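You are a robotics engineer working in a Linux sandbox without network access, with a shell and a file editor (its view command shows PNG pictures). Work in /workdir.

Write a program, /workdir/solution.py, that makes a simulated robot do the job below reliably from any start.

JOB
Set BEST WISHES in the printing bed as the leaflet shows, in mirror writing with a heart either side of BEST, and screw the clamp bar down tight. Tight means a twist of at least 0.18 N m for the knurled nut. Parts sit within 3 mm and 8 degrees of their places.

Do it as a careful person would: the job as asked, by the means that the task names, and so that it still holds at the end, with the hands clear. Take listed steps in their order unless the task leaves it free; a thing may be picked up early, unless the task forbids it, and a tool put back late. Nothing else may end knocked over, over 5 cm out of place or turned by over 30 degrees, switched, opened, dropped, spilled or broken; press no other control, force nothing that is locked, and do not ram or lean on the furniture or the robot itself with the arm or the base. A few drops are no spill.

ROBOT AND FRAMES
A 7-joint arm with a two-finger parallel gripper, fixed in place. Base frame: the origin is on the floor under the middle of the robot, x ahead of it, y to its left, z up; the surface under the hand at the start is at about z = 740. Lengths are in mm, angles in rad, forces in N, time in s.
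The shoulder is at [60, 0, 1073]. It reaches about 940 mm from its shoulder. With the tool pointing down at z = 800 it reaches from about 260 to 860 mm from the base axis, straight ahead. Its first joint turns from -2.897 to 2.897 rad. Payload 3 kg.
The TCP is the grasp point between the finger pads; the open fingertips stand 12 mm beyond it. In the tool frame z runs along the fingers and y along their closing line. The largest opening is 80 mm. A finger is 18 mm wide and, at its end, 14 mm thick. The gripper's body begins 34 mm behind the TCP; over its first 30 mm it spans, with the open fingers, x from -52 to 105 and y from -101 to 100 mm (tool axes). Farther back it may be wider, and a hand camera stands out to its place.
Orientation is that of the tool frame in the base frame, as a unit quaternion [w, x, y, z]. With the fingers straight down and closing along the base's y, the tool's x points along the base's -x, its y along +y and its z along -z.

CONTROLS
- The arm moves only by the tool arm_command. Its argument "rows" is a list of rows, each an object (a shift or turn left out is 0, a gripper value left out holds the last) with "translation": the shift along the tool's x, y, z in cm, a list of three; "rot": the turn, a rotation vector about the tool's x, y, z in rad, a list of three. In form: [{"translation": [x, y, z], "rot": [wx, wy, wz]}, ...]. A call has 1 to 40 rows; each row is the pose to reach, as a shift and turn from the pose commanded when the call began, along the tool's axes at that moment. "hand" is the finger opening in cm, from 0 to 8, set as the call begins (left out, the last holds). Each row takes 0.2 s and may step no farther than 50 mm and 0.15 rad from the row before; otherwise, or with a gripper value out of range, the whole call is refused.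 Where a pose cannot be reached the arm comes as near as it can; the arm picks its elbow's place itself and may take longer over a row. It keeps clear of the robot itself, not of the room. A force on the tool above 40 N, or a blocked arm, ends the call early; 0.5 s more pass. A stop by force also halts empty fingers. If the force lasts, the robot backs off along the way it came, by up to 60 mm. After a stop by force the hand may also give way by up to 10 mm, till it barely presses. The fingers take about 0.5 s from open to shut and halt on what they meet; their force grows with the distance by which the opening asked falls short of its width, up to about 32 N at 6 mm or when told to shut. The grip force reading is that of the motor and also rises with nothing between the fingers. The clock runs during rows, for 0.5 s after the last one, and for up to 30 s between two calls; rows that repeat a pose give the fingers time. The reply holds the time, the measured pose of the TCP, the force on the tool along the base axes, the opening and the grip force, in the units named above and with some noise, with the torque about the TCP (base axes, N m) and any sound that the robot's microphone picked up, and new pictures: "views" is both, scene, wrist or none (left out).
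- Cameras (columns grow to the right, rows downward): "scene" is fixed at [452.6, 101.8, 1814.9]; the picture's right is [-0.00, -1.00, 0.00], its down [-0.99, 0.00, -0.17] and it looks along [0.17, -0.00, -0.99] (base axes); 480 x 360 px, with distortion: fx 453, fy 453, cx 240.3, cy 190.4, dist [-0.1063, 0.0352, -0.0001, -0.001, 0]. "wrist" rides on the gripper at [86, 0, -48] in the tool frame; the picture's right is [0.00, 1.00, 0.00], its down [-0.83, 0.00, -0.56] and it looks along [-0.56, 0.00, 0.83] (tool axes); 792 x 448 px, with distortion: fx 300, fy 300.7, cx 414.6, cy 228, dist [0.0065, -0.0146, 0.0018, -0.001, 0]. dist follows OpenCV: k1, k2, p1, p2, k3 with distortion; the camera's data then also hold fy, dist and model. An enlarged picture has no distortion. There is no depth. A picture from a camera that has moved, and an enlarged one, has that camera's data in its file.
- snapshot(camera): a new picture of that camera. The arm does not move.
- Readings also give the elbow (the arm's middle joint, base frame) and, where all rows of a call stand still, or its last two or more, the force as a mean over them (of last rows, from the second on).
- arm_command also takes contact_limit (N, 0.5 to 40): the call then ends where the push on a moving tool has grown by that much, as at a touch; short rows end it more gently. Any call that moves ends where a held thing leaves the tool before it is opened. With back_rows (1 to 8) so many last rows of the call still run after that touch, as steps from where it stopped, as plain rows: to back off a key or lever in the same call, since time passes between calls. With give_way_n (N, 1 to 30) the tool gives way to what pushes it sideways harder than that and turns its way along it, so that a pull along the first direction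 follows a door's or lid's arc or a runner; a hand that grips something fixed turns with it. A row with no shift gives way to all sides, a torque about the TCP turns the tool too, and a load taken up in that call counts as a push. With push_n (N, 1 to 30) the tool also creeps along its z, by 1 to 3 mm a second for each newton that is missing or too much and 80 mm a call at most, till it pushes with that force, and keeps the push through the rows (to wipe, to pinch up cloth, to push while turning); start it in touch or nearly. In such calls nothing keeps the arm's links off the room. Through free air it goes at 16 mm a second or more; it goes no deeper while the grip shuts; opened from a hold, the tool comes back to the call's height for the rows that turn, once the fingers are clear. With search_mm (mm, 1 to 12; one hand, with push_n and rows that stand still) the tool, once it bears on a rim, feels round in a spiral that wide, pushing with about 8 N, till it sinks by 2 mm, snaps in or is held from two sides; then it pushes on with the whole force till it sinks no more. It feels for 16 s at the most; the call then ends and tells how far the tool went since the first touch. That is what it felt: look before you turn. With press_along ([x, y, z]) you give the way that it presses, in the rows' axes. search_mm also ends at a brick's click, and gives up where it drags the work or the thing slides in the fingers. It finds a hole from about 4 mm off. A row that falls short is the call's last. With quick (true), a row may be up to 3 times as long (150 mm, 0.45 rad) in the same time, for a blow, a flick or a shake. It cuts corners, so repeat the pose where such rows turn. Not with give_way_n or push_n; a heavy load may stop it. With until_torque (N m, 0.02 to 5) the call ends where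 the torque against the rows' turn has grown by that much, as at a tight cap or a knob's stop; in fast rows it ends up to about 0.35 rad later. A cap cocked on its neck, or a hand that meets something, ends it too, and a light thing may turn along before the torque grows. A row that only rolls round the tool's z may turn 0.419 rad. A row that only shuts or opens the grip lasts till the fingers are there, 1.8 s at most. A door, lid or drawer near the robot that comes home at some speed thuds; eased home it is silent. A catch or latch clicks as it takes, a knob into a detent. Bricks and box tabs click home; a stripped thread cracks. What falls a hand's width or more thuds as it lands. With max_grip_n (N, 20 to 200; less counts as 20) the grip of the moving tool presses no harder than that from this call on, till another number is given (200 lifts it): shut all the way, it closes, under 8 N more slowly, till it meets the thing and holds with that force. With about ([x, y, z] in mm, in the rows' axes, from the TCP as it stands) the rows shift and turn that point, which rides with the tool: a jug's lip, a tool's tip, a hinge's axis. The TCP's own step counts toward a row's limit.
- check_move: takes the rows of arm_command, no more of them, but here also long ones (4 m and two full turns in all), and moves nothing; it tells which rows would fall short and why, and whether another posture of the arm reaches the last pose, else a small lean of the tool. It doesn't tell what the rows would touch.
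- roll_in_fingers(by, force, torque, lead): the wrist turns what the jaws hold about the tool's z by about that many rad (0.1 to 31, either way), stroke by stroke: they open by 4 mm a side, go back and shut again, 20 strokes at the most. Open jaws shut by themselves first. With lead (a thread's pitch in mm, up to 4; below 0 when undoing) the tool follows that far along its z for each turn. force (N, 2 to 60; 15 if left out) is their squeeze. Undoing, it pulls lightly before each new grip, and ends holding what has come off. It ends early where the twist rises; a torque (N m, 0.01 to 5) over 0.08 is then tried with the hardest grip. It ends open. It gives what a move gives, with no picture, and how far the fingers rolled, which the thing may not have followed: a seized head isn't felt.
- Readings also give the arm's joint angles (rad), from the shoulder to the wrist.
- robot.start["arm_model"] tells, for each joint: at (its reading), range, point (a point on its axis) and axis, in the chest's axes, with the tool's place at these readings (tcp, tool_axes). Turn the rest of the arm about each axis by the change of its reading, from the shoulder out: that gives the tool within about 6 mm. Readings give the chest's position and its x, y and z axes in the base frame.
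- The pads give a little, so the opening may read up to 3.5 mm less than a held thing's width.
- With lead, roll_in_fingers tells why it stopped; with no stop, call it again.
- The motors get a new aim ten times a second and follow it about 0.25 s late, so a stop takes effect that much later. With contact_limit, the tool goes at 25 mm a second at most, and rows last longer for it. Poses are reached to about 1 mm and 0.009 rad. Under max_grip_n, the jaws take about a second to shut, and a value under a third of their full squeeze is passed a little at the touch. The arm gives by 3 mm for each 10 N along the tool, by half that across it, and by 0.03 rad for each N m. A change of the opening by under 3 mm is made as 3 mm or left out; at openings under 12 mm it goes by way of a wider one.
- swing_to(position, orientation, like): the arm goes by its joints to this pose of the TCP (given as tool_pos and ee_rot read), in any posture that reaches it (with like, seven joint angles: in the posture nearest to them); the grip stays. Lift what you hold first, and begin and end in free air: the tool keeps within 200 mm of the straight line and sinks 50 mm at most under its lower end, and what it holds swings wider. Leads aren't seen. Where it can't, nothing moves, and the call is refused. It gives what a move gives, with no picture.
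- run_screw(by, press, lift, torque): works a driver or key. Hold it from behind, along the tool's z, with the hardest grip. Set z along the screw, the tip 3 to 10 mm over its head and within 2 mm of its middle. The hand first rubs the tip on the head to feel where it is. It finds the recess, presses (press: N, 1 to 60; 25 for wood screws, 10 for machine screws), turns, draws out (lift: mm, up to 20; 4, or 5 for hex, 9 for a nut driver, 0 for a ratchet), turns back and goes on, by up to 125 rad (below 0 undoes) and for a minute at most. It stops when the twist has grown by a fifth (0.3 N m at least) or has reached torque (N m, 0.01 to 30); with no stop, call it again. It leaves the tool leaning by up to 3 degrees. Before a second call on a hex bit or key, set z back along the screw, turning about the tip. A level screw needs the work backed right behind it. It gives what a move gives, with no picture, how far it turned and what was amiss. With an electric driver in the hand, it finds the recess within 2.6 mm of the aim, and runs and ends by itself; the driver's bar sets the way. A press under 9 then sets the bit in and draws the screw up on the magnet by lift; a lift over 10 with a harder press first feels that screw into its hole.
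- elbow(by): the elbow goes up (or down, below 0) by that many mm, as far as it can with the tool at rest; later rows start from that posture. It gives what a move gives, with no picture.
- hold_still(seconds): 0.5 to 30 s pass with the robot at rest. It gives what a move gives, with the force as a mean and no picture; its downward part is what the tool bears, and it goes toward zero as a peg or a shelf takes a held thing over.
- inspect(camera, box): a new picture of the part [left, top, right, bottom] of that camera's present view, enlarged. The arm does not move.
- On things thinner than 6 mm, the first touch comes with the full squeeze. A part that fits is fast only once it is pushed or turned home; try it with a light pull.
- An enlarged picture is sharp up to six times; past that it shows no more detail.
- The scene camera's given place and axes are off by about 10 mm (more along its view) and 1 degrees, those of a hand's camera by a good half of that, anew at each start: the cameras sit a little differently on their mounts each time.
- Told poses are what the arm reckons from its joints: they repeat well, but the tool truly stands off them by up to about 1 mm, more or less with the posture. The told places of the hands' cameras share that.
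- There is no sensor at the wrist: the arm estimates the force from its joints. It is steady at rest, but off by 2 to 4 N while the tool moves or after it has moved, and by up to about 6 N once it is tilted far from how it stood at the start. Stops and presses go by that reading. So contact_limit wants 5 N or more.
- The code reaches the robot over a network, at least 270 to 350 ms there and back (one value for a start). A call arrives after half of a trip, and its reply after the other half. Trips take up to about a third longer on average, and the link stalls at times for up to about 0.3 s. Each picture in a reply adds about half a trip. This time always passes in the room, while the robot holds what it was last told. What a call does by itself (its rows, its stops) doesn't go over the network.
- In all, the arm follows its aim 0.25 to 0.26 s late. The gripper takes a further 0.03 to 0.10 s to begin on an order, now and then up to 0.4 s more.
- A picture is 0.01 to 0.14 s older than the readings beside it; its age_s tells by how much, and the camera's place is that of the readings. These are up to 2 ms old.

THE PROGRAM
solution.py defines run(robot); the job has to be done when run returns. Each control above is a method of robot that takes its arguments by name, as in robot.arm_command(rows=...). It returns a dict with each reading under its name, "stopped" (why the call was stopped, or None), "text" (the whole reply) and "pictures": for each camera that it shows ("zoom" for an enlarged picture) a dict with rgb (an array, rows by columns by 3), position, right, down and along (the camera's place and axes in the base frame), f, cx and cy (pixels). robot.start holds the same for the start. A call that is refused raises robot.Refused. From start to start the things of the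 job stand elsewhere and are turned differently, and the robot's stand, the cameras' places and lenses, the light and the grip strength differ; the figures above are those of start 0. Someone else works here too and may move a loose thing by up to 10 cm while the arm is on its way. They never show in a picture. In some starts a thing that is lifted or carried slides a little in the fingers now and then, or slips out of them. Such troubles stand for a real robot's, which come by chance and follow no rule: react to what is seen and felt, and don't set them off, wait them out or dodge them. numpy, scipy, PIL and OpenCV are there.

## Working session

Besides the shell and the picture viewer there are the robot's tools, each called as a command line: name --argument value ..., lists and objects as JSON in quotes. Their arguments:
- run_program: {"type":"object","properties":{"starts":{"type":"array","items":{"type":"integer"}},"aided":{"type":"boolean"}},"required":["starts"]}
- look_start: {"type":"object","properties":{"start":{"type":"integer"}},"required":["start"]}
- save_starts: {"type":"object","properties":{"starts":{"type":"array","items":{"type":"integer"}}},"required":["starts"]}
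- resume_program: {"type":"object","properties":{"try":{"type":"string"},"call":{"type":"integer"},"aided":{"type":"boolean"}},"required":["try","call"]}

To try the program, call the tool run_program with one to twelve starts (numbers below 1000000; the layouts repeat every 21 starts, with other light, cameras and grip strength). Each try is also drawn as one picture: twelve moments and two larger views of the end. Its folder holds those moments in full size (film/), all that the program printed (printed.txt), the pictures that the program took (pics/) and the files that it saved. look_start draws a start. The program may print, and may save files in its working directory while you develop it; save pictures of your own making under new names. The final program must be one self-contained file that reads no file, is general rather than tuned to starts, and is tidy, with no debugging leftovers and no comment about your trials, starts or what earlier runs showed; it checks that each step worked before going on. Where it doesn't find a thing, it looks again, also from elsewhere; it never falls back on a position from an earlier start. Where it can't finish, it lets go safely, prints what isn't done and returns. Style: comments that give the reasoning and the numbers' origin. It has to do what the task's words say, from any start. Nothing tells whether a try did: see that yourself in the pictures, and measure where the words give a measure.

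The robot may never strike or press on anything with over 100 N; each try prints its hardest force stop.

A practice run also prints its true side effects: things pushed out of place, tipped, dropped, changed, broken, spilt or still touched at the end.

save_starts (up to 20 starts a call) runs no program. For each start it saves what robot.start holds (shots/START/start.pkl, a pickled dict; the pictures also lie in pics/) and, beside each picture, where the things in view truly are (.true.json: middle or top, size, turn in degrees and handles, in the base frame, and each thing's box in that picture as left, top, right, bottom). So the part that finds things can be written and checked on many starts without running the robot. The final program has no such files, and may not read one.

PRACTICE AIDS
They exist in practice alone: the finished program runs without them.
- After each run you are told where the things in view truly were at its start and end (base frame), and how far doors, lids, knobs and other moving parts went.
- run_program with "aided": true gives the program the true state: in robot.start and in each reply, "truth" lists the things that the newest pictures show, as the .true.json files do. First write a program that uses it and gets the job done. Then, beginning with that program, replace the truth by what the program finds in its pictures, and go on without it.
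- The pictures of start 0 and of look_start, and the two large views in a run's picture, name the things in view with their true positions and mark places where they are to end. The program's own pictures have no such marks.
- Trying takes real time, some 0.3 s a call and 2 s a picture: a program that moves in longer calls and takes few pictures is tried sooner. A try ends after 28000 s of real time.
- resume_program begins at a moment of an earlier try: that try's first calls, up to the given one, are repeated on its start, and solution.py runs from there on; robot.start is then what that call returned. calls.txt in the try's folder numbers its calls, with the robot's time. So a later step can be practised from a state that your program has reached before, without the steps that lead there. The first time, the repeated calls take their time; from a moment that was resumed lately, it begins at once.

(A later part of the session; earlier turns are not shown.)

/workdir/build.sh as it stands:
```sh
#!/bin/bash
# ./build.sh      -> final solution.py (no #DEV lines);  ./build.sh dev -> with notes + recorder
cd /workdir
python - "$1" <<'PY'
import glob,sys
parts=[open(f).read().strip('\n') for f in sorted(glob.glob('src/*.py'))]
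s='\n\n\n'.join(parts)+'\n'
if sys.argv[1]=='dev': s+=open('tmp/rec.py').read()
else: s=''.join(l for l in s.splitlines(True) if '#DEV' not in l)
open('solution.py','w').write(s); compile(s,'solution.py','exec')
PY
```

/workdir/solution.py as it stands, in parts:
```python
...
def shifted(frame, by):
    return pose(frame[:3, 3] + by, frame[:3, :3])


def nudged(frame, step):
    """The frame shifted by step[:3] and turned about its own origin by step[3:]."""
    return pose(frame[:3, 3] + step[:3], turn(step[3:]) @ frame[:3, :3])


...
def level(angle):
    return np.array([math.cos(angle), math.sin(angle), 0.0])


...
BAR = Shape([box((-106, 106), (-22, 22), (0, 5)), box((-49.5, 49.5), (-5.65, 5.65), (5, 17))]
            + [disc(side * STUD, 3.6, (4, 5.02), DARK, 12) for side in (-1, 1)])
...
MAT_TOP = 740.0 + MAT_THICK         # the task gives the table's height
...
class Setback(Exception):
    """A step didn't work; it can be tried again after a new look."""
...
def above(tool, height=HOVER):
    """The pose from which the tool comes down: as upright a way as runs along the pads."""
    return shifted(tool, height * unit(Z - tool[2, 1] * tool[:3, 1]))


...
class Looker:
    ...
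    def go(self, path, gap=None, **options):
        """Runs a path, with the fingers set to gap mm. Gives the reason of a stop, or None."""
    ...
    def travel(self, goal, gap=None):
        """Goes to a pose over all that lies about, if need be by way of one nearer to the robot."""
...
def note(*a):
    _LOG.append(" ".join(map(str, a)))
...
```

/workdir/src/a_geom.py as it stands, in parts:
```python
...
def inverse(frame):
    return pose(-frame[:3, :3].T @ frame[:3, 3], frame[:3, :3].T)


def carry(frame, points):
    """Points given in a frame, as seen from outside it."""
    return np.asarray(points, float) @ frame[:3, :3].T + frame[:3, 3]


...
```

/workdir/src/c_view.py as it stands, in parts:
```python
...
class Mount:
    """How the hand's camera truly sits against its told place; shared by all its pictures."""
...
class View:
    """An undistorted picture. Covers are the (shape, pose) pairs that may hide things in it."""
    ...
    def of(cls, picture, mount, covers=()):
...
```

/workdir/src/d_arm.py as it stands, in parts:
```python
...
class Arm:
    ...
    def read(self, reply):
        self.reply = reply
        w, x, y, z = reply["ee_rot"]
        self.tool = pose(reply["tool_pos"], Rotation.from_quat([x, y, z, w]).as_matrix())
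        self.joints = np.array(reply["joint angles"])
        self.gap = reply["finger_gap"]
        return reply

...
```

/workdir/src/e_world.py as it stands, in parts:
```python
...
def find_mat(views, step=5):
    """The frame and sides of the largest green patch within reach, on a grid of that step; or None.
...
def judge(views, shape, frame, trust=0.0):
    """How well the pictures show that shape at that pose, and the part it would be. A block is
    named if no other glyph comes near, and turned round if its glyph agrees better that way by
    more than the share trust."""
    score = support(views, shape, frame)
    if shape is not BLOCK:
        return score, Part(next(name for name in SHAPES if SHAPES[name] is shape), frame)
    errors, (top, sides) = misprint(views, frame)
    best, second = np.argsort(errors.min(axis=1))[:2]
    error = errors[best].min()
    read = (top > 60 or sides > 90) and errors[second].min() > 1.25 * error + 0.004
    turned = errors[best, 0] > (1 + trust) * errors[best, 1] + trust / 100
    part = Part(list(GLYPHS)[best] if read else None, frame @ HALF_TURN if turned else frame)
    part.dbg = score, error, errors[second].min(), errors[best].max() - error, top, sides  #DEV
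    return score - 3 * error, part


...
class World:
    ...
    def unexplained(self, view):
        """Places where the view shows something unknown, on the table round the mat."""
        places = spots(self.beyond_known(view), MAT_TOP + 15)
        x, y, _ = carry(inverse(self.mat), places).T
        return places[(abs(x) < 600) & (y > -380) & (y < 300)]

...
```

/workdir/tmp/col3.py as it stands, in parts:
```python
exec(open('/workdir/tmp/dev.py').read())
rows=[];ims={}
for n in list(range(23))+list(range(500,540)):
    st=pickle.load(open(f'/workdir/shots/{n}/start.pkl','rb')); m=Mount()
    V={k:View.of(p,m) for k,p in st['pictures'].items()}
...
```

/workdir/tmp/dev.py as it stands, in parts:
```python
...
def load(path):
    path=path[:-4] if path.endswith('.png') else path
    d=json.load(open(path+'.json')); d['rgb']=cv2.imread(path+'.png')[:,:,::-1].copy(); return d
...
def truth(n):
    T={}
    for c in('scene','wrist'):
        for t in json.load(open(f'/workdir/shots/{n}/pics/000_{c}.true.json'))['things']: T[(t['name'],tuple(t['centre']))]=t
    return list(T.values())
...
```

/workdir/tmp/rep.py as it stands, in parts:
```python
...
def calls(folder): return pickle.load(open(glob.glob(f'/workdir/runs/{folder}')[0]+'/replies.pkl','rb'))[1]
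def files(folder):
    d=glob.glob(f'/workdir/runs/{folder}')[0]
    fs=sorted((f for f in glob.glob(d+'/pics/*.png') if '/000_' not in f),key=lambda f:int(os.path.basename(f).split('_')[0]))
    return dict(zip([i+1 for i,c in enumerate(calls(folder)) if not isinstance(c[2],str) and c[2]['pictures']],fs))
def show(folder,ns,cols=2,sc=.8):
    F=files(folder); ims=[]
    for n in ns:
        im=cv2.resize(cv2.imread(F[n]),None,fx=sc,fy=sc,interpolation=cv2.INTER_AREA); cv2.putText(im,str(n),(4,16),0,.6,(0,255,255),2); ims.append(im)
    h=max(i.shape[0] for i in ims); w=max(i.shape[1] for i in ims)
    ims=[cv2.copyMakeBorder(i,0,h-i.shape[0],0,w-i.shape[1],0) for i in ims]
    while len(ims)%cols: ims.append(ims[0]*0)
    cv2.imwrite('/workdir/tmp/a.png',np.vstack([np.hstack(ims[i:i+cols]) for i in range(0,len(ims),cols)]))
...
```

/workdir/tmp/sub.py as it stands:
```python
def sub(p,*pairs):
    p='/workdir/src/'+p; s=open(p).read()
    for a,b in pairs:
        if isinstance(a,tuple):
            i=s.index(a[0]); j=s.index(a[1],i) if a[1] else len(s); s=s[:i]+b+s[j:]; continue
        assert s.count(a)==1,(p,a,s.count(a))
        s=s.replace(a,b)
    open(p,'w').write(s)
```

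run_program --starts '[510,526,516,533,1069,1067,1068,1050]'

```text
start 510: the program ran to its end; ended at 1093 s after 469 calls; force stops 0; side effects: none; picture: runs/033_start510/film.png
truly, at the start (base frame, mm): printing bed middle [715.0, 150.0, 763.0], turned -90.0 degrees; heart block middle [692.0, -66.0, 764.0], turned 92.0 degrees; letter b block middle [630.0, 475.0, 764.0], turned -110.0 degrees; letter e block middle [632.0, 199.0, 764.0], turned -39.0 degrees; letter s block middle [578.0, 192.0, 764.0], turned -114.0 degrees; letter t block middle [840.0, -87.0, 756.0], turned -179.0 degrees; heart block middle [741.0, 309.0, 764.0], turned -9.0 degrees; letter w block middle [432.0, 177.0, 756.0], turned -49.0 degrees; letter i block middle [798.0, 452.0, 764.0], turned -113.0 degrees; letter s block middle [763.0, -56.0, 764.0], turned -165.0 degrees; letter h block middle [754.0, -166.0, 764.0], turned -50.0 degrees; letter e block middle [797.0, 194.0, 764.0], turned 137.0 degrees; letter s block middle [541.0, 293.0, 764.0], turned -16.0 degrees; clamp bar middle [515.0, 79.0, 756.0], turned 27.0 degrees; knurled nut middle [625.0, 533.0, 755.0], turned 0.0 degrees; knurled nut middle [711.0, -182.0, 755.0], turned -177.0 degrees
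truly, at the end (base frame, mm): printing bed middle [712.0, 149.0, 763.0], turned -90.0 degrees; heart block middle [745.0, 198.0, 772.0], turned -90.0 degrees; letter b block middle [745.0, 120.0, 772.0], turned -90.0 degrees; letter e block middle [745.0, 139.0, 772.0], turned -90.0 degrees; letter s block middle [745.0, 159.0, 772.0], turned -90.0 degrees; letter t block middle [745.0, 178.0, 772.0], turned -90.0 degrees; heart block middle [744.0, 101.0, 772.0], turned -90.0 degrees; letter w block middle [680.0, 100.0, 772.0], turned -90.0 degrees; letter i block middle [680.0, 120.0, 772.0], turned -90.0 degrees; letter s block middle [679.0, 197.0, 772.0], turned -90.0 degrees; letter h block middle [679.0, 158.0, 772.0], turned -90.0 degrees; letter e block middle [679.0, 179.0, 772.0], turned -90.0 degrees; letter s block middle [680.0, 139.0, 772.0], turned -89.0 degrees; clamp bar middle [712.0, 149.0, 774.0], turned 90.0 degrees; knurled nut middle [712.0, 60.0, 777.0], turned -176.0 degrees; knurled nut middle [712.0, 238.0, 778.0], turned -17.0 degrees
The type is set and the clamp bar is screwed down.
cpu 68 calls 469

start 526: the program ran to its end; ended at 998 s after 441 calls; force stops 0; side effects: none; picture: runs/033_start526/film.png
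truly, at the start (base frame, mm): printing bed middle [701.0, 47.0, 763.0], turned -89.0 degrees; heart block middle [690.0, -131.0, 764.0], turned -121.0 degrees; letter b block middle [644.0, 310.0, 764.0], turned -90.0 degrees; letter e block middle [725.0, 282.0, 764.0], turned 70.0 degrees; letter s block middle [511.0, -166.0, 764.0], turned 72.0 degrees; letter t block middle [765.0, -252.0, 764.0], turned -171.0 degrees; heart block middle [666.0, 236.0, 764.0], turned -171.0 degrees; letter w block middle [568.0, -232.0, 764.0], turned 136.0 degrees; letter i block middle [625.0, 416.0, 764.0], turned 159.0 degrees; letter s block middle [744.0, -106.0, 764.0], turned 23.0 degrees; letter h block middle [664.0, -202.0, 764.0], turned 24.0 degrees; letter e block middle [784.0, 187.0, 764.0], turned -164.0 degrees; letter s block middle [585.0, 126.0, 764.0], turned -47.0 degrees; clamp bar middle [498.0, 209.0, 756.0], turned 85.0 degrees; knurled nut middle [676.0, 405.0, 755.0], turned -148.0 degrees; knurled nut middle [809.0, -190.0, 755.0], turned -63.0 degrees
truly, at the end (base frame, mm): printing bed middle [701.0, 48.0, 763.0], turned -90.0 degrees; heart block middle [733.0, 96.0, 772.0], turned -89.0 degrees; letter b block middle [733.0, 18.0, 772.0], turned -90.0 degrees; letter e block middle [734.0, 39.0, 772.0], turned -90.0 degrees; letter s block middle [734.0, 57.0, 772.0], turned -90.0 degrees; letter t block middle [733.0, 77.0, 772.0], turned -90.0 degrees; heart block middle [733.0, -1.0, 772.0], turned -90.0 degrees; letter w block middle [669.0, -1.0, 772.0], turned -89.0 degrees; letter i block middle [669.0, 18.0, 772.0], turned 90.0 degrees; letter s block middle [668.0, 97.0, 772.0], turned -90.0 degrees; letter h block middle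 [668.0, 57.0, 772.0], turned 90.0 degrees; letter e block middle [668.0, 76.0, 772.0], turned -90.0 degrees; letter s block middle [668.0, 37.0, 772.0], turned -89.0 degrees; clamp bar middle [702.0, 48.0, 774.0], turned 90.0 degrees; knurled nut middle [702.0, -41.0, 777.0], turned 36.0 degrees; knurled nut middle [700.0, 137.0, 778.0], turned 106.0 degrees
The type is set and the clamp bar is screwed down.
cpu 61 calls 441

start 516: the program ran to its end; ended at 1512 s after 622 calls; force stops 0; side effects: none; picture: runs/033_start516/film.png
truly, at the start (base frame, mm): printing bed middle [802.0, 136.0, 763.0], turned 89.0 degrees; heart block middle [768.0, -9.0, 764.0], turned -11.0 degrees; letter b block middle [683.0, 384.0, 764.0], turned 158.0 degrees; letter e block middle [746.0, 318.0, 764.0], turned 81.0 degrees; letter s block middle [646.0, -165.0, 764.0], turned 173.0 degrees; letter t block middle [822.0, -188.0, 764.0], turned 75.0 degrees; heart block middle [658.0, 258.0, 764.0], turned 109.0 degrees; letter w block middle [508.0, -127.0, 748.0], turned 96.0 degrees; letter i block middle [779.0, 486.0, 764.0], turned 48.0 degrees; letter s block middle [722.0, 22.0, 764.0], turned -18.0 degrees; letter h block middle [813.0, -285.0, 764.0], turned 78.0 degrees; letter e block middle [683.0, 111.0, 764.0], turned -3.0 degrees; letter s block middle [582.0, 445.0, 764.0], turned -104.0 degrees; clamp bar middle [558.0, 88.0, 756.0], turned -99.0 degrees; knurled nut middle [690.0, 441.0, 755.0], turned -26.0 degrees; knurled nut middle [684.0, -179.0, 755.0], turned 100.0 degrees
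truly, at the end (base frame, mm): printing bed middle [776.0, 158.0, 763.0], turned 88.0 degrees; heart block middle [810.0, 205.0, 772.0], turned -92.0 degrees; letter b block middle [806.0, 127.0, 772.0], turned -93.0 degrees; letter e block middle [744.0, 189.0, 772.0], turned -92.0 degrees; letter s block middle [809.0, 167.0, 772.0], turned -92.0 degrees; letter t block middle [809.0, 186.0, 772.0], turned -92.0 degrees; heart block middle [806.0, 108.0, 772.0], turned -93.0 degrees; letter w block middle [742.0, 111.0, 772.0], turned -92.0 degrees; letter i block middle [742.0, 130.0, 772.0], turned 89.0 degrees; letter s block middle [743.0, 149.0, 772.0], turned -92.0 degrees; letter h block middle [743.0, 169.0, 772.0], turned 88.0 degrees; letter e block middle [808.0, 147.0, 772.0], turned -92.0 degrees; letter s block middle [745.0, 207.0, 772.0], turned -92.0 degrees; clamp bar middle [776.0, 158.0, 774.0], turned -92.0 degrees; knurled nut middle [772.0, 69.0, 777.0], turned 148.0 degrees; knurled nut middle [779.0, 247.0, 778.0], turned -35.0 degrees
Setback: the H has left the fingers
Setback: the W isn't where it was
The type is set and the clamp bar is screwed down.
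cpu 111 calls 622

start 533: the program ran to its end; ended at 1060 s after 457 calls; force stops 1, the hardest at 40 N; side effects: none; picture: runs/033_start533/film.png
truly, at the start (base frame, mm): printing bed middle [715.0, 150.0, 763.0], turned -90.0 degrees; heart block middle [792.0, -26.0, 764.0], turned 161.0 degrees; letter b block middle [697.0, 386.0, 764.0], turned -18.0 degrees; letter e block middle [786.0, 295.0, 764.0], turned 7.0 degrees; letter s block middle [446.0, -82.0, 748.0], turned -54.0 degrees; letter t block middle [631.0, -124.0, 764.0], turned 4.0 degrees; heart block middle [746.0, 312.0, 764.0], turned 41.0 degrees; letter w block middle [585.0, -191.0, 764.0], turned -65.0 degrees; letter i block middle [752.0, 452.0, 764.0], turned 59.0 degrees; letter s block middle [796.0, 227.0, 764.0], turned -19.0 degrees; letter h block middle [739.0, -242.0, 764.0], turned -31.0 degrees; letter e block middle [623.0, 287.0, 764.0], turned 33.0 degrees; letter s block middle [537.0, 288.0, 764.0], turned 21.0 degrees; clamp bar middle [468.0, 28.0, 755.0], turned -150.0 degrees; knurled nut middle [614.0, 527.0, 755.0], turned -38.0 degrees; knurled nut middle [687.0, -268.0, 755.0], turned -45.0 degrees
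truly, at the end (base frame, mm): printing bed middle [715.0, 150.0, 763.0], turned -90.0 degrees; heart block middle [748.0, 198.0, 772.0], turned -90.0 degrees; letter b block middle [747.0, 120.0, 772.0], turned -91.0 degrees; letter e block middle [683.0, 179.0, 772.0], turned -90.0 degrees; letter s block middle [683.0, 199.0, 772.0], turned -90.0 degrees; letter t block middle [747.0, 179.0, 772.0], turned -90.0 degrees; heart block middle [747.0, 102.0, 772.0], turned -90.0 degrees; letter w block middle [683.0, 102.0, 772.0], turned -90.0 degrees; letter i block middle [683.0, 121.0, 772.0], turned 90.0 degrees; letter s block middle [682.0, 141.0, 772.0], turned -90.0 degrees; letter h block middle [682.0, 160.0, 772.0], turned -90.0 degrees; letter e block middle [748.0, 140.0, 772.0], turned -90.0 degrees; letter s block middle [748.0, 159.0, 772.0], turned -90.0 degrees; clamp bar middle [716.0, 150.0, 774.0], turned -90.0 degrees; knurled nut middle [715.0, 61.0, 777.0], turned 142.0 degrees; knurled nut middle [715.0, 239.0, 778.0], turned 104.0 degrees
The type is set and the clamp bar is screwed down.
cpu 73 calls 457

start 1069: the program ran to its end; ended at 1024 s after 459 calls; force stops 0; side effects: none; picture: runs/033_start1069/film.png
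truly, at the start (base frame, mm): printing bed middle [743.0, -6.0, 763.0], turned -83.0 degrees; heart block middle [830.0, 85.0, 764.0], turned -172.0 degrees; letter b block middle [714.0, 429.0, 764.0], turned 33.0 degrees; letter e block middle [843.0, 144.0, 764.0], turned 0.0 degrees; letter s block middle [546.0, -41.0, 764.0], turned -80.0 degrees; letter t block middle [709.0, -361.0, 764.0], turned -20.0 degrees; heart block middle [725.0, 205.0, 764.0], turned 84.0 degrees; letter w block middle [556.0, -257.0, 764.0], turned -90.0 degrees; letter i block middle [702.0, 336.0, 764.0], turned -102.0 degrees; letter s block middle [817.0, -144.0, 764.0], turned -91.0 degrees; letter h block middle [708.0, -205.0, 764.0], turned 171.0 degrees; letter e block middle [827.0, 244.0, 764.0], turned -22.0 degrees; letter s block middle [617.0, 27.0, 764.0], turned 96.0 degrees; clamp bar middle [502.0, 232.0, 753.0], turned -96.0 degrees; knurled nut middle [760.0, 341.0, 755.0], turned 140.0 degrees; knurled nut middle [794.0, -197.0, 755.0], turned -53.0 degrees
truly, at the end (base frame, mm): printing bed middle [741.0, -7.0, 763.0], turned -84.0 degrees; heart block middle [767.0, 44.0, 772.0], turned -84.0 degrees; letter b block middle [776.0, -33.0, 772.0], turned -83.0 degrees; letter e block middle [705.0, 19.0, 772.0], turned -83.0 degrees; letter s block middle [772.0, 6.0, 772.0], turned -84.0 degrees; letter t block middle [769.0, 26.0, 772.0], turned -84.0 degrees; heart block middle [778.0, -52.0, 772.0], turned -84.0 degrees; letter w block middle [714.0, -59.0, 772.0], turned -84.0 degrees; letter i block middle [712.0, -40.0, 772.0], turned -84.0 degrees; letter s block middle [703.0, 37.0, 772.0], turned -84.0 degrees; letter h block middle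 [707.0, -1.0, 772.0], turned 96.0 degrees; letter e block middle [774.0, -13.0, 772.0], turned -83.0 degrees; letter s block middle [709.0, -20.0, 772.0], turned -84.0 degrees; clamp bar middle [741.0, -7.0, 774.0], turned -83.0 degrees; knurled nut middle [751.0, -96.0, 777.0], turned -25.0 degrees; knurled nut middle [731.0, 81.0, 778.0], turned 79.0 degrees
The type is set and the clamp bar is screwed down.
cpu 66 calls 459

start 1067: the program ran to its end; ended at 1672 s after 694 calls; force stops 0; side effects: none; picture: runs/033_start1067/film.png
truly, at the start (base frame, mm): printing bed middle [715.0, 150.0, 763.0], turned -90.0 degrees; heart block middle [698.0, -63.0, 764.0], turned 69.0 degrees; letter b block middle [775.0, 462.0, 764.0], turned 93.0 degrees; letter e block middle [713.0, 382.0, 764.0], turned -13.0 degrees; letter s block middle [499.0, 182.0, 764.0], turned 33.0 degrees; letter t block middle [644.0, -111.0, 764.0], turned -10.0 degrees; heart block middle [635.0, 286.0, 764.0], turned 22.0 degrees; letter w block middle [497.0, 76.0, 764.0], turned 70.0 degrees; letter i block middle [731.0, 453.0, 764.0], turned 30.0 degrees; letter s block middle [708.0, 6.0, 764.0], turned 166.0 degrees; letter h block middle [812.0, -152.0, 764.0], turned -142.0 degrees; letter e block middle [737.0, 312.0, 764.0], turned -11.0 degrees; letter s block middle [463.0, 462.0, 748.0], turned -173.0 degrees; clamp bar middle [585.0, 150.0, 756.0], turned -90.0 degrees; knurled nut middle [745.0, 544.0, 755.0], turned -24.0 degrees; knurled nut middle [734.0, -224.0, 755.0], turned 88.0 degrees
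truly, at the end (base frame, mm): printing bed middle [712.0, 148.0, 763.0], turned -89.0 degrees; heart block middle [743.0, 197.0, 772.0], turned -89.0 degrees; letter b block middle [744.0, 119.0, 772.0], turned -90.0 degrees; letter e block middle [679.0, 176.0, 772.0], turned -89.0 degrees; letter s block middle [679.0, 137.0, 772.0], turned -89.0 degrees; letter t block middle [744.0, 177.0, 772.0], turned -89.0 degrees; heart block middle [744.0, 100.0, 772.0], turned -89.0 degrees; letter w block middle [680.0, 99.0, 772.0], turned -89.0 degrees; letter i block middle [680.0, 118.0, 772.0], turned -89.0 degrees; letter s block middle [744.0, 157.0, 772.0], turned -89.0 degrees; letter h block middle [679.0, 156.0, 772.0], turned -89.0 degrees; letter e block middle [745.0, 138.0, 772.0], turned -89.0 degrees; letter s block middle [679.0, 196.0, 772.0], turned -89.0 degrees; clamp bar middle [712.0, 147.0, 774.0], turned -89.0 degrees; knurled nut middle [710.0, 237.0, 778.0], turned 106.0 degrees; knurled nut middle [713.0, 59.0, 777.0], turned -86.0 degrees
Setback: the B has left the fingers
Setback: the I has left the fingers
Setback: the S has left the fingers
The type is set and the clamp bar is screwed down.
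cpu 137 calls 694

start 1068: the program ran to its end; ended at 983 s after 453 calls; force stops 0; side effects: none; picture: runs/033_start1068/film.png
truly, at the start (base frame, mm): printing bed middle [760.0, 104.0, 763.0], turned -90.0 degrees; heart block middle [772.0, -30.0, 764.0], turned 91.0 degrees; letter b block middle [729.0, 436.0, 764.0], turned -112.0 degrees; letter e block middle [765.0, 278.0, 764.0], turned -46.0 degrees; letter s block middle [567.0, 70.0, 764.0], turned -7.0 degrees; letter t block middle [722.0, -216.0, 764.0], turned 71.0 degrees; heart block middle [717.0, 249.0, 764.0], turned 127.0 degrees; letter w block middle [631.0, -36.0, 764.0], turned 173.0 degrees; letter i block middle [698.0, 392.0, 764.0], turned -130.0 degrees; letter s block middle [684.0, -46.0, 764.0], turned 154.0 degrees; letter h block middle [665.0, -180.0, 764.0], turned 102.0 degrees; letter e block middle [841.0, 173.0, 764.0], turned -76.0 degrees; letter s block middle [592.0, 462.0, 764.0], turned -104.0 degrees; clamp bar middle [533.0, 259.0, 756.0], turned -156.0 degrees; knurled nut middle [669.0, 467.0, 755.0], turned 60.0 degrees; knurled nut middle [684.0, -291.0, 755.0], turned -117.0 degrees
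truly, at the end (base frame, mm): printing bed middle [759.0, 103.0, 763.0], turned -89.0 degrees; heart block middle [790.0, 152.0, 772.0], turned -90.0 degrees; letter b block middle [791.0, 74.0, 772.0], turned -89.0 degrees; letter e block middle [726.0, 131.0, 772.0], turned -89.0 degrees; letter s block middle [726.0, 92.0, 772.0], turned -89.0 degrees; letter t block middle [790.0, 132.0, 772.0], turned -89.0 degrees; heart block middle [792.0, 55.0, 772.0], turned -89.0 degrees; letter w block middle [727.0, 54.0, 772.0], turned -89.0 degrees; letter i block middle [727.0, 73.0, 772.0], turned -89.0 degrees; letter s block middle [791.0, 113.0, 772.0], turned -89.0 degrees; letter h block middle [726.0, 112.0, 772.0], turned 91.0 degrees; letter e block middle [792.0, 94.0, 772.0], turned -89.0 degrees; letter s block middle [726.0, 151.0, 772.0], turned -89.0 degrees; clamp bar middle [759.0, 102.0, 774.0], turned -89.0 degrees; knurled nut middle [757.0, 192.0, 778.0], turned -161.0 degrees; knurled nut middle [760.0, 14.0, 777.0], turned 55.0 degrees
The type is set and the clamp bar is screwed down.
cpu 64 calls 453

start 1050: the program ran to its end; ended at 1054 s after 477 calls; force stops 0; side effects: none; picture: runs/033_start1050/film.png
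truly, at the start (base frame, mm): printing bed middle [776.0, 98.0, 763.0], turned -88.0 degrees; heart block middle [806.0, -90.0, 764.0], turned 126.0 degrees; letter b block middle [659.0, 373.0, 764.0], turned -144.0 degrees; letter e block middle [662.0, 219.0, 764.0], turned -52.0 degrees; letter s block middle [587.0, 131.0, 764.0], turned -144.0 degrees; letter t block middle [848.0, -248.0, 764.0], turned 21.0 degrees; heart block middle [786.0, 263.0, 764.0], turned 145.0 degrees; letter w block middle [647.0, 124.0, 764.0], turned 59.0 degrees; letter i block middle [855.0, 353.0, 764.0], turned 42.0 degrees; letter s block middle [817.0, -42.0, 764.0], turned -81.0 degrees; letter h block middle [763.0, -269.0, 764.0], turned -110.0 degrees; letter e block middle [724.0, 291.0, 764.0], turned 150.0 degrees; letter s block middle [607.0, 55.0, 764.0], turned -70.0 degrees; clamp bar middle [503.0, 280.0, 754.0], turned -70.0 degrees; knurled nut middle [745.0, 468.0, 755.0], turned 46.0 degrees; knurled nut middle [825.0, -140.0, 755.0], turned 35.0 degrees
truly, at the end (base frame, mm): printing bed middle [768.0, 96.0, 763.0], turned -88.0 degrees; heart block middle [799.0, 146.0, 772.0], turned -88.0 degrees; letter b block middle [801.0, 68.0, 772.0], turned -88.0 degrees; letter e block middle [801.0, 88.0, 772.0], turned -88.0 degrees; letter s block middle [801.0, 107.0, 772.0], turned -88.0 degrees; letter t block middle [799.0, 127.0, 772.0], turned -88.0 degrees; heart block middle [802.0, 49.0, 772.0], turned -88.0 degrees; letter w block middle [738.0, 47.0, 772.0], turned -88.0 degrees; letter i block middle [737.0, 66.0, 772.0], turned 92.0 degrees; letter s block middle [734.0, 143.0, 772.0], turned -88.0 degrees; letter h block middle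 [735.0, 105.0, 772.0], turned -88.0 degrees; letter e block middle [735.0, 124.0, 772.0], turned -88.0 degrees; letter s block middle [736.0, 85.0, 772.0], turned -88.0 degrees; clamp bar middle [769.0, 96.0, 774.0], turned -88.0 degrees; knurled nut middle [771.0, 7.0, 777.0], turned -119.0 degrees; knurled nut middle [765.0, 185.0, 778.0], turned 105.0 degrees
The type is set and the clamp bar is screwed down.
cpu 70 calls 477
```

View /workdir/runs/033_start516/film.png

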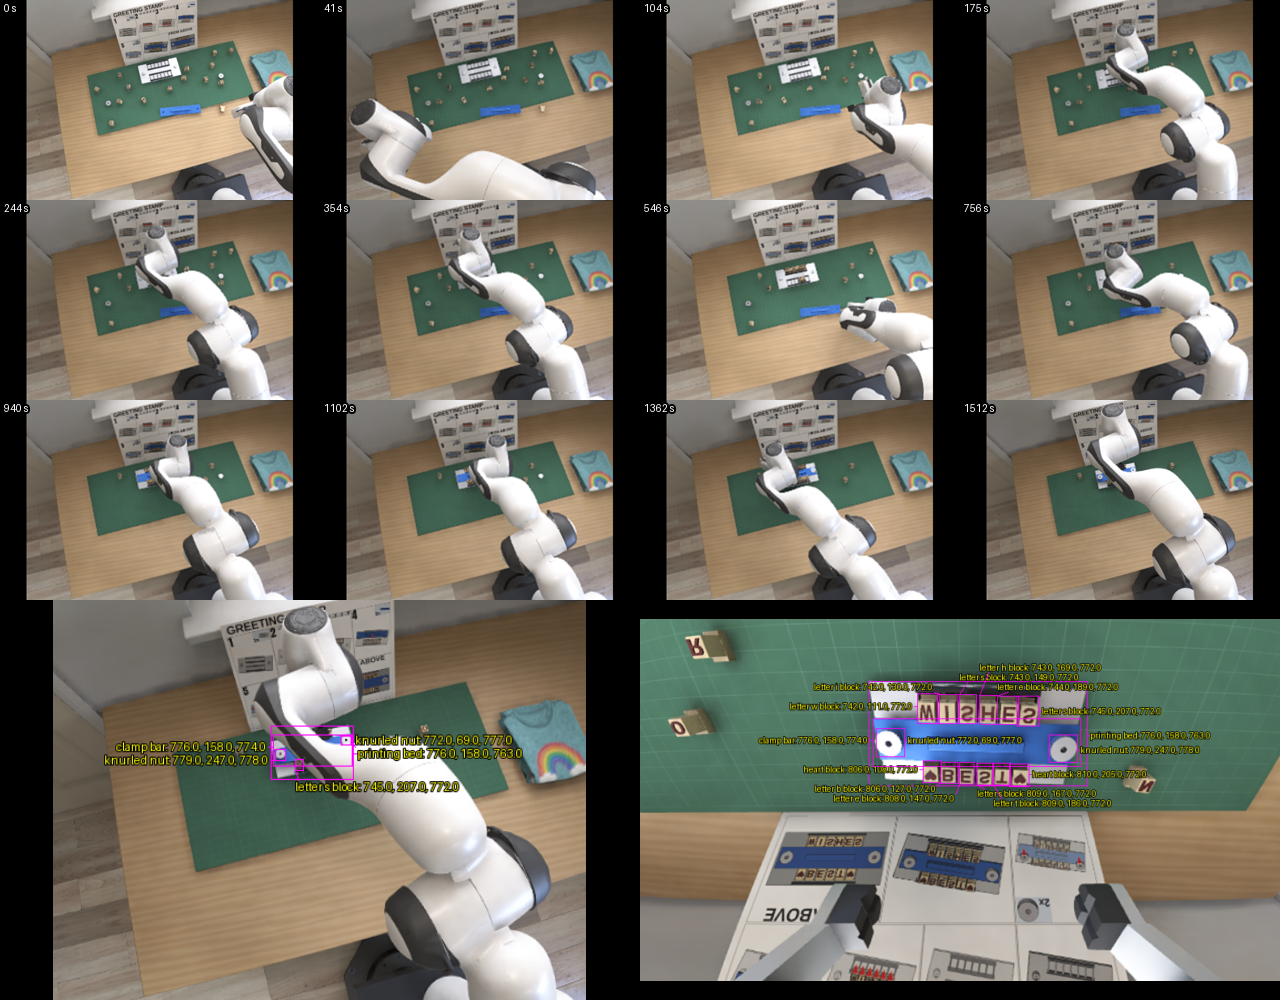

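```bash
cd /workdir; grep -n -B6 -A3 "passed its limit" runs/033_start533/log.txt | cut -c1-160; echo; grep -n -B8 -A6 "isn't where" runs/033_start516/log.txt | cut -c1-200
```

```text
118-move bar [468.2  27.1 754.1] w11.3/16 [ 0.   0.  18.8] lean 4>0 seat t=535
119-   hover bar 0.75 [-0.2  0.6  0.5] 0.7 deg [0 0 0]
120-   clasp 11.6 [ 0.2 -0.  -0.1]
121-   load 0.70 [-0.3 -0.  -1.1] 0.3 | 0.70 [-0.3 -0.  -1.3] 0.4 | 11.6 
122-   bed 0.74 [-0.1 -0.3  0.1] -0.0 deg 
123-   lowered miss [-0.4  0.2  0. ] short 0.8 [-2.8, -0.7, 4.8]
124:   stop stopped in row 1: the force on the tool passed its limit at 40 N (the readi [-1.8, -0.4, -1.5]
125-   bed 0.72 [-0.2 -0.1 -0.1] 0.0 deg 
126-   home bar 0.64 [-0.1  0.2  0.5] [0 0 0] 
127-move nut [613.6 526.8 755. ] w26.2/35 [ 0.   0.  14.5] lean 0>0 seat t=564

100-bar 0.68 [558.4  88.7 756.7] [-0. -0.  1.]
101-  examine [ 528.7 -122.4  763. ] 0 []
102-  examine [ 500.1 -118.2  763. ] 1 []
103-   lying 0.54 (None, array([ 510.1, -128.2,  748.2]), array([1., 0., 0.]))
104-   lying 0.55 ('W', array([ 510.1, -128.2,  748.2]), array([1., 0., 0.]))
105-found bed(777,156) bar(558,89) S(583,446) nut(686,-179) R(685,-90) H(813,-288) nut(691,442) N(827,349) E(746,319) O(755,-150) W(510,-128) strangers []
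106-move W [ 510.1 -128.2  748.2] w18/27 [13.5  0.  25.1] lean 15>59 stop t=540
107-   hover I -0.21 [ 3.3 -1.6 -0.2] 14.1 deg [12.4 16.   0. ]
108:## call 240 Setback: the W isn't where it was
109-   bed 0.70 [-0.1  0.1  0. ] 0.0 deg 
110-   stud 0.17 [773.7  67.5 771.6]
111-   stud 0.12 [779.2 245.6 771.5]
112-   elbow -0.84 -> -0.84 0 None
113-bar 0.68 [558.5  88.7 756.6] [-0. -0.  1.]
114-  examine [756.4 194.4 763. ] 0 []
```

```bash
cd /workdir && sed -n 108,150p runs/033_start516/log.txt | cut -c1-190; cd tmp; python - <<'E'
from rep import *
F=files('033_start516'); ks=[k for k in F if 225<k<=240]; print(ks); show('033_start516',ks[-4:],2,.7)
E
```

```text
## call 240 Setback: the W isn't where it was
   bed 0.70 [-0.1  0.1  0. ] 0.0 deg 
   stud 0.17 [773.7  67.5 771.6]
   stud 0.12 [779.2 245.6 771.5]
   elbow -0.84 -> -0.84 0 None
bar 0.68 [558.5  88.7 756.6] [-0. -0.  1.]
  examine [756.4 194.4 763. ] 0 []
  examine [450.8 -96.5 763. ] 0 []
  examine [ 433.7 -120.   763. ] 1 []
   lying 0.53 (None, array([ 429.3, -103. ,  748.1]), array([1., 0., 0.]))
   lying 0.54 ('W', array([ 429.3, -103. ,  748.1]), array([1., 0., 0.]))
found bed(777,157) bar(559,89) S(583,446) nut(693,443) O(755,-150) R(685,-91) H(813,-289) nut(684,-180) E(747,319) N(826,351) W(429,-103) strangers []
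move W [ 429.3 -103.   748.1] w18/27 [13.5  0.  25.1] lean 15>59 stop t=646
   hover W 0.56 [ 0.9 -0.1 -0.1] 0.1 deg [1.6 4.5 3.9]
   clasp 17.2 [-0.1 -0.2  0.2]
   load 0.60 [-0.2 -0.1 -0.9] 0.3 | 0.60 [ 0.4 -0.1 -1.2] 0.4 | 17.2 
move W [ 577. -111.  763.] w18/27 [ 0.9  0.  28.4] lean 8>7 seat t=675
   hover W 0.63 [4.1 2.7 0. ] 6.7 deg [0.7 6.2 5.2]
   clasp 17.5 [ 0.5 -0.5  0.4]
   load 0.44 [0.5 0.1 0.6] 0.1 | 0.61 [-0.9  0.2  1.8] -2.5 | 17.2 SLID
   bed 0.70 [ 0.  -0.8  0.1] -0.0 deg 
   stop stopped in row 9: the force on the tool changed by as much as was asked; th [1.0, -1.5, 3.7]
   lowered miss [0.2 0.3 0. ] short 0.9 [1.0, -1.5, 3.7]
   bed 0.73 [0.1 0.1 0. ] -0.0 deg 
   home W 0.57 [-0.3 -0.5  0.1] [ 2.4 11.1  9.7] 
move H [ 813.1 -288.5  763. ] w16/25 [ 0.   0.9 24.9] lean 15>15 stop t=705
   hover H 0.65 [1.4 1.4 0.1] 0.2 deg [2.9 7.  0. ]
   clasp 16.1 [ 0.3 -0.3 -0.2]
   load 0.63 [ 0.2  0.1 -1. ] 0.3 | 0.63 [ 1.1  0.1 -1.5] 0.6 | 16.1 
move H [ 615.6 -251.   763. ] w18/27 [ 0.   0.  28.5] lean 0>0 seat t=733
   hover H 0.62 [-1.3  1.4  0. ] 0.2 deg [1.4 3.9 0. ]
   clasp 17.5 [ 0.2 -0.4  0.4]
   load 0.72 [-0.4  0.1 -1. ] -0.0 | 0.74 [ 0.1  0.1 -1.8] -1.1 | 17.5 
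   bed 0.67 [-1.5  0.6 -0.1] 0.0 deg 
   stop stopped in row 7: the force on the tool changed by as much as was asked; th [-0.8, -0.1, 0.7]
   lowered miss [-0.2  0.2 -0. ] short 7.9 [-0.8, -0.1, 0.7]
   feel [743.2, 169.2, 784.7] [0.2, -1.1, -1.0] stopped in row 3: it sank and bears again, or is held from t
   bed 0.65 [-0.1  0.1 -0. ] 0.1 deg 
   home H 0.70 [-0.6  0.2  0.6] [2.1 7.7 0.1] 
move E [747.5 318.7 763. ] w18/27 [ 0.9  0.  28.4] lean 7>8 seat t=772
   hover E 0.64 [-1.5  1.6  0. ] 0.2 deg [ 1.1  6.3 10.1]
   clasp 17.5 [ 0.1 -0.6 -0.1]
   load 0.62 [-0.3  0.2 -0.9] 0.0 | 0.62 [-0.1  0.2 -1.2] -0.8 | 17.5 
[227, 229, 231, 233, 235, 238, 240]
```

View /workdir/tmp/a.png

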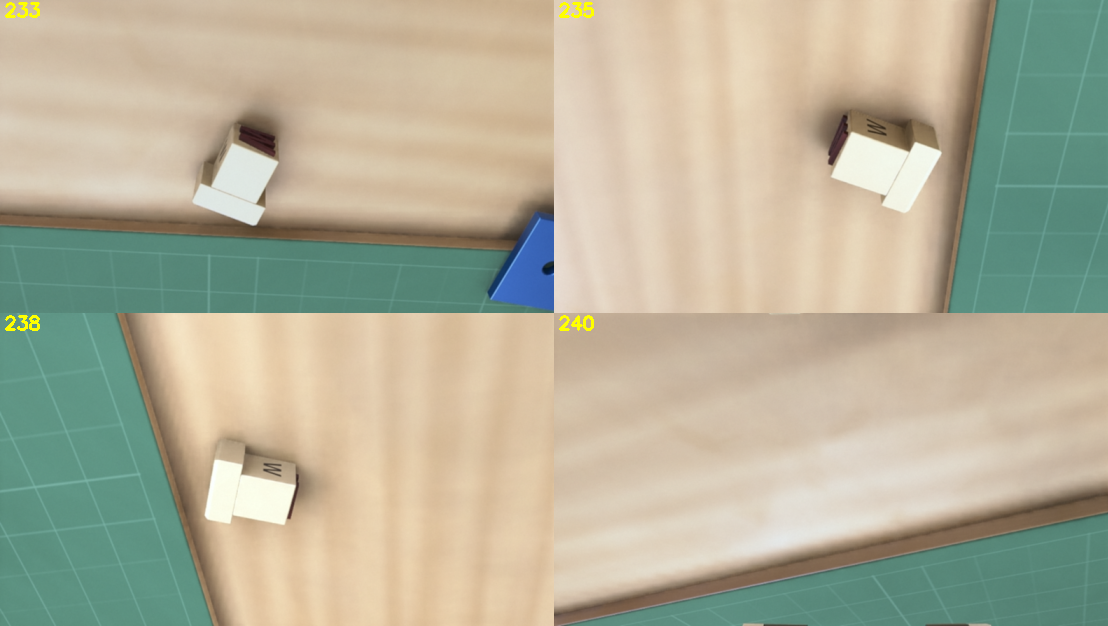

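```bash
cd /workdir && cat > tmp/ext.py <<'E'
exec(open('/workdir/tmp/dev.py').read())
for n in range(21):
    st=pickle.load(open(f'/workdir/shots/{n}/start.pkl','rb')); m=Mount()
    f=find_mat([View.of(p,m) for p in st['pictures'].values()])[0]
    T=truth(n); P=carry(inverse(f),[t['centre'] for t in T])
    out=[(t['name'].replace('letter ','').replace(' block',''),*p[:2].round().astype(int).tolist(),int(np.hypot(*t['centre'][:2]))) for t,p in zip(T,P) if abs(p[0])>425 or abs(p[1])>185]
    print(n,f[:2,3].round(),out)
E
python tmp/ext.py
```

```text
0 [704.  80.] [('clamp bar', -209, -191, 575)]
1 [661.  67.] []
2 [665. 100.] []
3 [662. 145.] [('clamp bar', 208, -196, 470)]
4 [662. 157.] [('w', 37, -192, 485)]
5 [571. 494.] []
6 [673. 175.] [('w', 1, -241, 466)]
7 [648. 150.] [('w', 211, -274, 377)]
8 [658. 145.] [('s', 227, -210, 454), ('clamp bar', 117, -190, 468)]
9 [652. 196.] []
10 [652.  97.] []
11 [712. 145.] [('w', 139, -198, 515), ('clamp bar', -25, -186, 553)]
12 [702. 100.] [('w', 227, -194, 523)]
13 [664. 118.] [('s', 291, -202, 490)]
14 [668.  48.] []
15 [717. 116.] [('s', 254, -190, 552), ('clamp bar', 40, -186, 536)]
16 [642.  45.] []
17 [656. 159.] [('s', -301, -195, 654)]
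18 [700. 109.] []
19 [696.  50.] [('clamp bar', -185, -191, 553)]
20 [628.  92.] [('h', 216, 218, 854)]
```

```bash
cd /workdir/tmp && python - <<'E'
import glob,os,numpy as np
from rep import calls
for d in sorted(glob.glob('/workdir/runs/0[23]*_*')):
    f=os.path.basename(d)
    if f<'023': continue
    try: C=calls(f)
    except Exception as e: continue
    last=None
    for i,(n,k,r) in enumerate(C):
        if isinstance(r,str) or 'tool_pos' not in r: continue
        if k.get('hand')==0: last=(i,r)
        if 'left the tool' in (r.get('stopped') or ''):
            print(f,i+1,'calls since grip',i-last[0],'gap',last[1]['finger_gap'],'moved',np.round(np.subtract(r['tool_pos'],last[1]['tool_pos'])),'dt %.1f'%(r['clock']-last[1]['clock']),(r['stopped'])[:18],len(k['rows']))
E
grep -c "SLID" ../runs/0[23]*/log.txt | grep -v ":0" | tail -30 | tr '\n' ' '
```

```text
023_start0 366 calls since grip 2 gap 17.4 moved [-26. 350.  50.] dt 5.3 stopped in row 12: 13
023_start0 603 calls since grip 1 gap 11.7 moved [-1. -0. 41.] dt 1.9 stopped in row 6:  6
025_start5 281 calls since grip 2 gap 11.7 moved [29. 28. 50.] dt 3.6 stopped in row 4:  8
026_start10 362 calls since grip 1 gap 25.2 moved [ 0. -0. 42.] dt 2.1 stopped in row 6:  6
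026_start10 398 calls since grip 2 gap 25.2 moved [-17. 212.  57.] dt 4.5 stopped in row 8:  14
026_start11 172 calls since grip 2 gap 17.3 moved [-24. 212.  49.] dt 6.1 stopped in row 16: 24
026_start11 380 calls since grip 2 gap 11.7 moved [131.  17.  53.] dt 4.3 stopped in row 7:  12
026_start11 531 calls since grip 1 gap 24.8 moved [-0.  1. 41.] dt 2.2 stopped in row 6:  6
028_start15 284 calls since grip 1 gap 24.8 moved [-0.  0. 35.] dt 1.8 stopped in row 6:  6
033_start1067 71 calls since grip 2 gap 16.0 moved [-212. -104.   42.] dt 5.9 stopped in row 13: 13
033_start1067 257 calls since grip 3 gap 17.4 moved [ -27. -173.   52.] dt 6.7 stopped in row 10: 23
033_start1067 395 calls since grip 2 gap 17.4 moved [  87. -126.   51.] dt 3.9 stopped in row 6:  10
033_start516 198 calls since grip 1 gap 16.1 moved [-0.  0. 37.] dt 1.9 stopped in row 7:  7
../runs/023_start0/log.txt:1 ../runs/024_start4/log.txt:2 ../runs/025_start8/log.txt:1 ../runs/026_start12/log.txt:1 ../runs/026_start13/log.txt:7 ../runs/028_start13/log.txt:1 ../runs/028_start14/log.txt:1 ../runs/028_start15/log.txt:1 ../runs/028_start16/log.txt:2 ../runs/028_start20/log.txt:1 ../runs/028_start9/log.txt:3 ../runs/033_start1050/log.txt:1 ../runs/033_start1068/log.txt:1 ../runs/033_start516/log.txt:1 
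```

```bash
cd /workdir/tmp && python - <<'E'
import glob,os,re,numpy as np
from rep import calls
for d in sorted(glob.glob('/workdir/runs/0[23]*_*')):
    f=os.path.basename(d)
    if f<'023': continue
    try: C=calls(f)
    except Exception as e: continue
    L=open(d+'/log.txt').read().splitlines()
    for j,l in enumerate(L):
        m=re.match(r'## call (\d+) Setback: the (\w+) has left',l)
        if not m: continue
        i=int(m[1]); name=m[2]; r=C[i-1][2]
        mv=[x for x in L[:j] if x.startswith('move')][-1]
        fd=next(x for x in L[j:] if x.startswith('found'))
        print(f,name,mv[5:45].split(' w')[0],mv.split()[-2],'| tcp',np.round(r['tool_pos']),'|',re.findall(r'bed\S+',fd)[0],re.findall(r' %s\(\S+'%name,fd))
E
```

```text
023_start0 H H [ 762.1 -268.4  763. ] seat | tcp [736.  82. 826.] | bed(766,96) []
023_start0 bar bar [454.1 337.1 746.8] seat | tcp [452. 337. 801.] | bed(766,96) [' bar(454,338)']
025_start5 bar bar [519.3 449.6 756.3] seat | tcp [547. 476. 817.] | bed(591,522) [' bar(526,456)']
026_start10 nut nut [ 819.9 -197.4  755. ] seat | tcp [ 819. -197.  804.] | bed(711,144) [' nut(779,-189)']
026_start10 nut nut [ 778.6 -189.5  755. ] seat | tcp [760.  19. 819.] | bed(710,144) [' nut(764,-37)']
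026_start11 heart heart [829.  -63.4 763. ] seat | tcp [803. 149. 826.] | bed(763,201) [' heart(814,118)']
026_start11 bar bar [528.1 169.2 756.7] seat | tcp [658. 186. 819.] | bed(761,200) [' bar(625,180)']
026_start11 nut nut [691.2 547.7 755. ] stop | tcp [689. 545. 808.] | bed(762,200) [' nut(692,548)']
028_start15 nut nut [ 710.1 -255.   755. ] seat | tcp [ 710. -254.  798.] | bed(766,99) [' nut(709,-256)', ' nut(742,487)']
033_start1067 B B [775.7 462.8 763. ] stop | tcp [560. 358. 815.] | bed(716,150) []
033_start1067 I I [733.3 452.3 763. ] seat | tcp [702. 279. 828.] | bed(713,148) [' I(704,329)']
033_start1067 S S [524. 417. 763.] seat | tcp [616. 289. 827.] | bed(713,148) [' S(582,345)']
033_start516 H H [ 814.2 -287.   763. ] stop | tcp [ 814. -285.  810.] | bed(777,156) [' H(813,-288)']
```

```bash
cd /workdir && grep -A22 "the B has left" runs/033_start1067/log.txt | cut -c1-230; echo ......; grep -A30 "the H has left" runs/023_start0/log.txt | cut -c1-200
```

```text
## call 71 Setback: the B has left the fingers
   bed 0.74 [ 1.8  0.7 -0. ] -0.1 deg 
   stud 0.15 [715.7  61.2 771.3]
   stud 0.15 [715.2 239.3 771.9]
bar 0.67 [585.7 149.9 756.7] [0. 0. 1.]
  examine [528.4 343.2 763. ] 1 []
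   lying 0.55 (None, array([529.9, 330.8, 756.1]), array([1., 0., 0.]))
   lying 0.51 (None, array([529.9, 330.8, 756.1]), array([1., 0., 0.]))
   lying 0.46 (None, array([529.9, 330.8, 756.1]), array([1., 0., 0.]))
  examine [503.2 180.6 763. ] 1 ['S']
  examine [702.1 111.4 763. ] 0 []
  examine [643.1 -39.2 763. ] 1 ['R']
  examine [528.8 313.9 763. ] 0 []
  examine [479.8 460.7 763. ] 2 []
   lying 0.57 ('S', array([463.6, 461.4, 748.2]), array([1., 0., 0.]))
found bed(716,150) bar(586,150) nut(736,-225) heart(497,75) O(707,-101) heart(700,-64) E(740,310) E(715,380) I(733,452) N(778,397) nut(747,544) S(709,5) H(813,-154) T(644,-111) None(530,331) S(500,182) R(636,-40) S(464,461) strang
move E [739.8 310.  763. ] w18/27 [ 0.   0.  28.5] lean 0>0 seat t=298
   hover E 0.64 [-3.8  2.7  0. ] 0.1 deg [ 1.   6.5 10.5]
   clasp 17.4 [ 0.3  0.1 -0.1]
   load 0.69 [-0.4  0.3 -0.9] 0.5 | 0.69 [ 0.2  0.2 -1.8] -0.5 | 17.4 
   bed 0.58 [-1.  -0.4  0.1] 0.0 deg 
   stop stopped in row 9: the force on the tool changed by as much as was asked; th [-0.5, 0.6, 2.3]
   lowered miss [-0.3  0.4  0. ] short 0.8 [-0.5, 0.6, 2.3]
......
## call 366 Setback: the H has left the fingers
   bed 0.70 [-0.6 -0.9 -0. ] -0.1 deg 
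   stud 0.18 [769.6   7.  770.3]
   stud 0.19 [762.4 185.  770.1]
bar 0.58 [502.5 279.5 753.2] [0.  0.1 1. ]
  examine [740.3  19.6 763. ] 1 []
   lying 0.48 (None, array([741.5,  18.4, 748.6]), array([ 0.2, -0. , -1. ]))
   lying 0.40 None
   lying 0.59 (None, array([734.9,  41.2, 751.1]), array([-0.2, -0. , -1. ]))
found bed(766,96) bar(502,279) R(685,-93) N(810,350) nut(744,467) E(722,291) S(816,-43) O(757,-152) nut(824,-140) None(735,41) strangers []
move E [722.2 290.9 763. ] w18/27 [ 0.   0.  28.5] lean 0>0 seat t=857
   hover E 0.73 [ 2.  -0.1 -0. ] 0.1 deg [ 0.8  6.4 11.5]
   clasp 17.4 [-0.3  0.4  0. ]
   load 0.69 [-0.2  0.1 -0.2] 0.3 | 0.70 [-0.3  0.1 -0.2] 0.1 | 17.4 
   bed 0.62 [ 0.2  0.8 -0. ] -0.0 deg 
   lowered miss [-0.1 -0.3 -0. ] short 1.2 [-0.5 -0.5  1.2] [-2.7, 2.4, 5.2]
   bed 0.58 [ 0.1 -0.1  0.1] 0.0 deg 
   home E 0.59 [ 0.4 -0.5  0.6] [1.4 5.4 9.2] 
move S [816.  -42.7 763. ] w18/27 [-5.8  0.  34.9] lean 8>7 seat t=902
   hover S 0.68 [-0.2  0.7  0. ] 3.4 deg [0.9 7.4 1.1]
   clasp 17.2 [-0.2  0.6 -0.2]
   load 0.62 [-0.4 -0.1 -0.6] -0.7 | 0.63 [-0.7 -0.1 -0.8] -1.8 | 17.2 
   bed 0.63 [-1.  -0.2 -0.1] -0.0 deg 
   lowered miss [ 0.1 -0.6 -0.1] short 1.0 [ 0.6 -0.4  1. ] [-3.1, -1.1, 5.5]
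   bed 0.65 [0.4 0.3 0. ] -0.0 deg 
   home S 0.70 [ 0.4 -0.5  0.6] [ 1.5 11.9  1.4] 
## call 437 Setback: no H can be reached
   bed 0.68 [ 0.5 -0.5  0. ] -0.0 deg 
   stud 0.18 [769.9   6.7 770.5]
   stud 0.20 [762.6 184.9 770. ]
   elbow -0.70 -> -0.70 1 None
```

```bash
cd /workdir && cat > tmp/drop.py <<'E'


_Job = Job
class Job(_Job):
    def __init__(self, robot):
        super().__init__(robot)
        self.rng = np.random.default_rng(int(abs(robot.start["tool_pos"][0] * 1000 + robot.start["tool_pos"][1] * 10)) + SEED)
        self.drops = {int(self.rng.integers(2, 8)), int(self.rng.integers(8, 12)), int(self.rng.integers(12, 15))}

    def set_in(self, seat, place):
        n = len(self.world.seated)
        if n in self.drops:
            self.drops.remove(n)
            goal = above(self.bed.frame @ place @ self.grip.hold)
            spot = carry(self.bed.frame, (self.rng.uniform(-100, 100), self.rng.uniform(-60, 45), 0))
            if self.load.shape is BAR:
                spot = carry(self.bed.frame, (self.rng.uniform(-40, 40), self.rng.uniform(-60, 0), 0))
                goal = nudged(goal, (0, 0, 0, 0, 0, self.rng.uniform(-0.3, 0.3)))
            frame = goal @ inverse(self.grip.hold)
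            goal = shifted(goal, (spot - frame[:3, 3]) * (1, 1, 0))
            goal[2, 3] += MAT_TOP + 50 - carry(frame, self.load.solid.corners)[:, 2].min()
            way = level(self.rng.uniform(0, 6.28)) * self.rng.uniform(5, 25)
            self.travel(shifted(goal, -1.5 * way))
            name, self.load = self.load.name, None
            self.go([shifted(goal, k * way) for k in (-0.5, 0.5, 1.5)], self.arm.gap + 8)
            self.go([above(self.arm.aim, 15)])
            note("DROP", name, n, carry(inverse(self.bed.frame), spot))
            raise Setback(f"test drop of {name}")
        return super().set_in(seat, place)
SEED = 0
E
cd tmp && python - <<'E'
from sub import sub
sub('e_world.py',('''        """Places where the view shows something unknown, on the table round the mat."""
''','''        """Places where the view shows something unknown: on the mat, or on the table up to 170 mm
        beside it, 240 mm before it and back to the wall."""
'''),('(y > -380)','(y > -410)'))
E
cd .. && ./build.sh dev && cat tmp/drop.py >> solution.py
```

```text
(no output)
```

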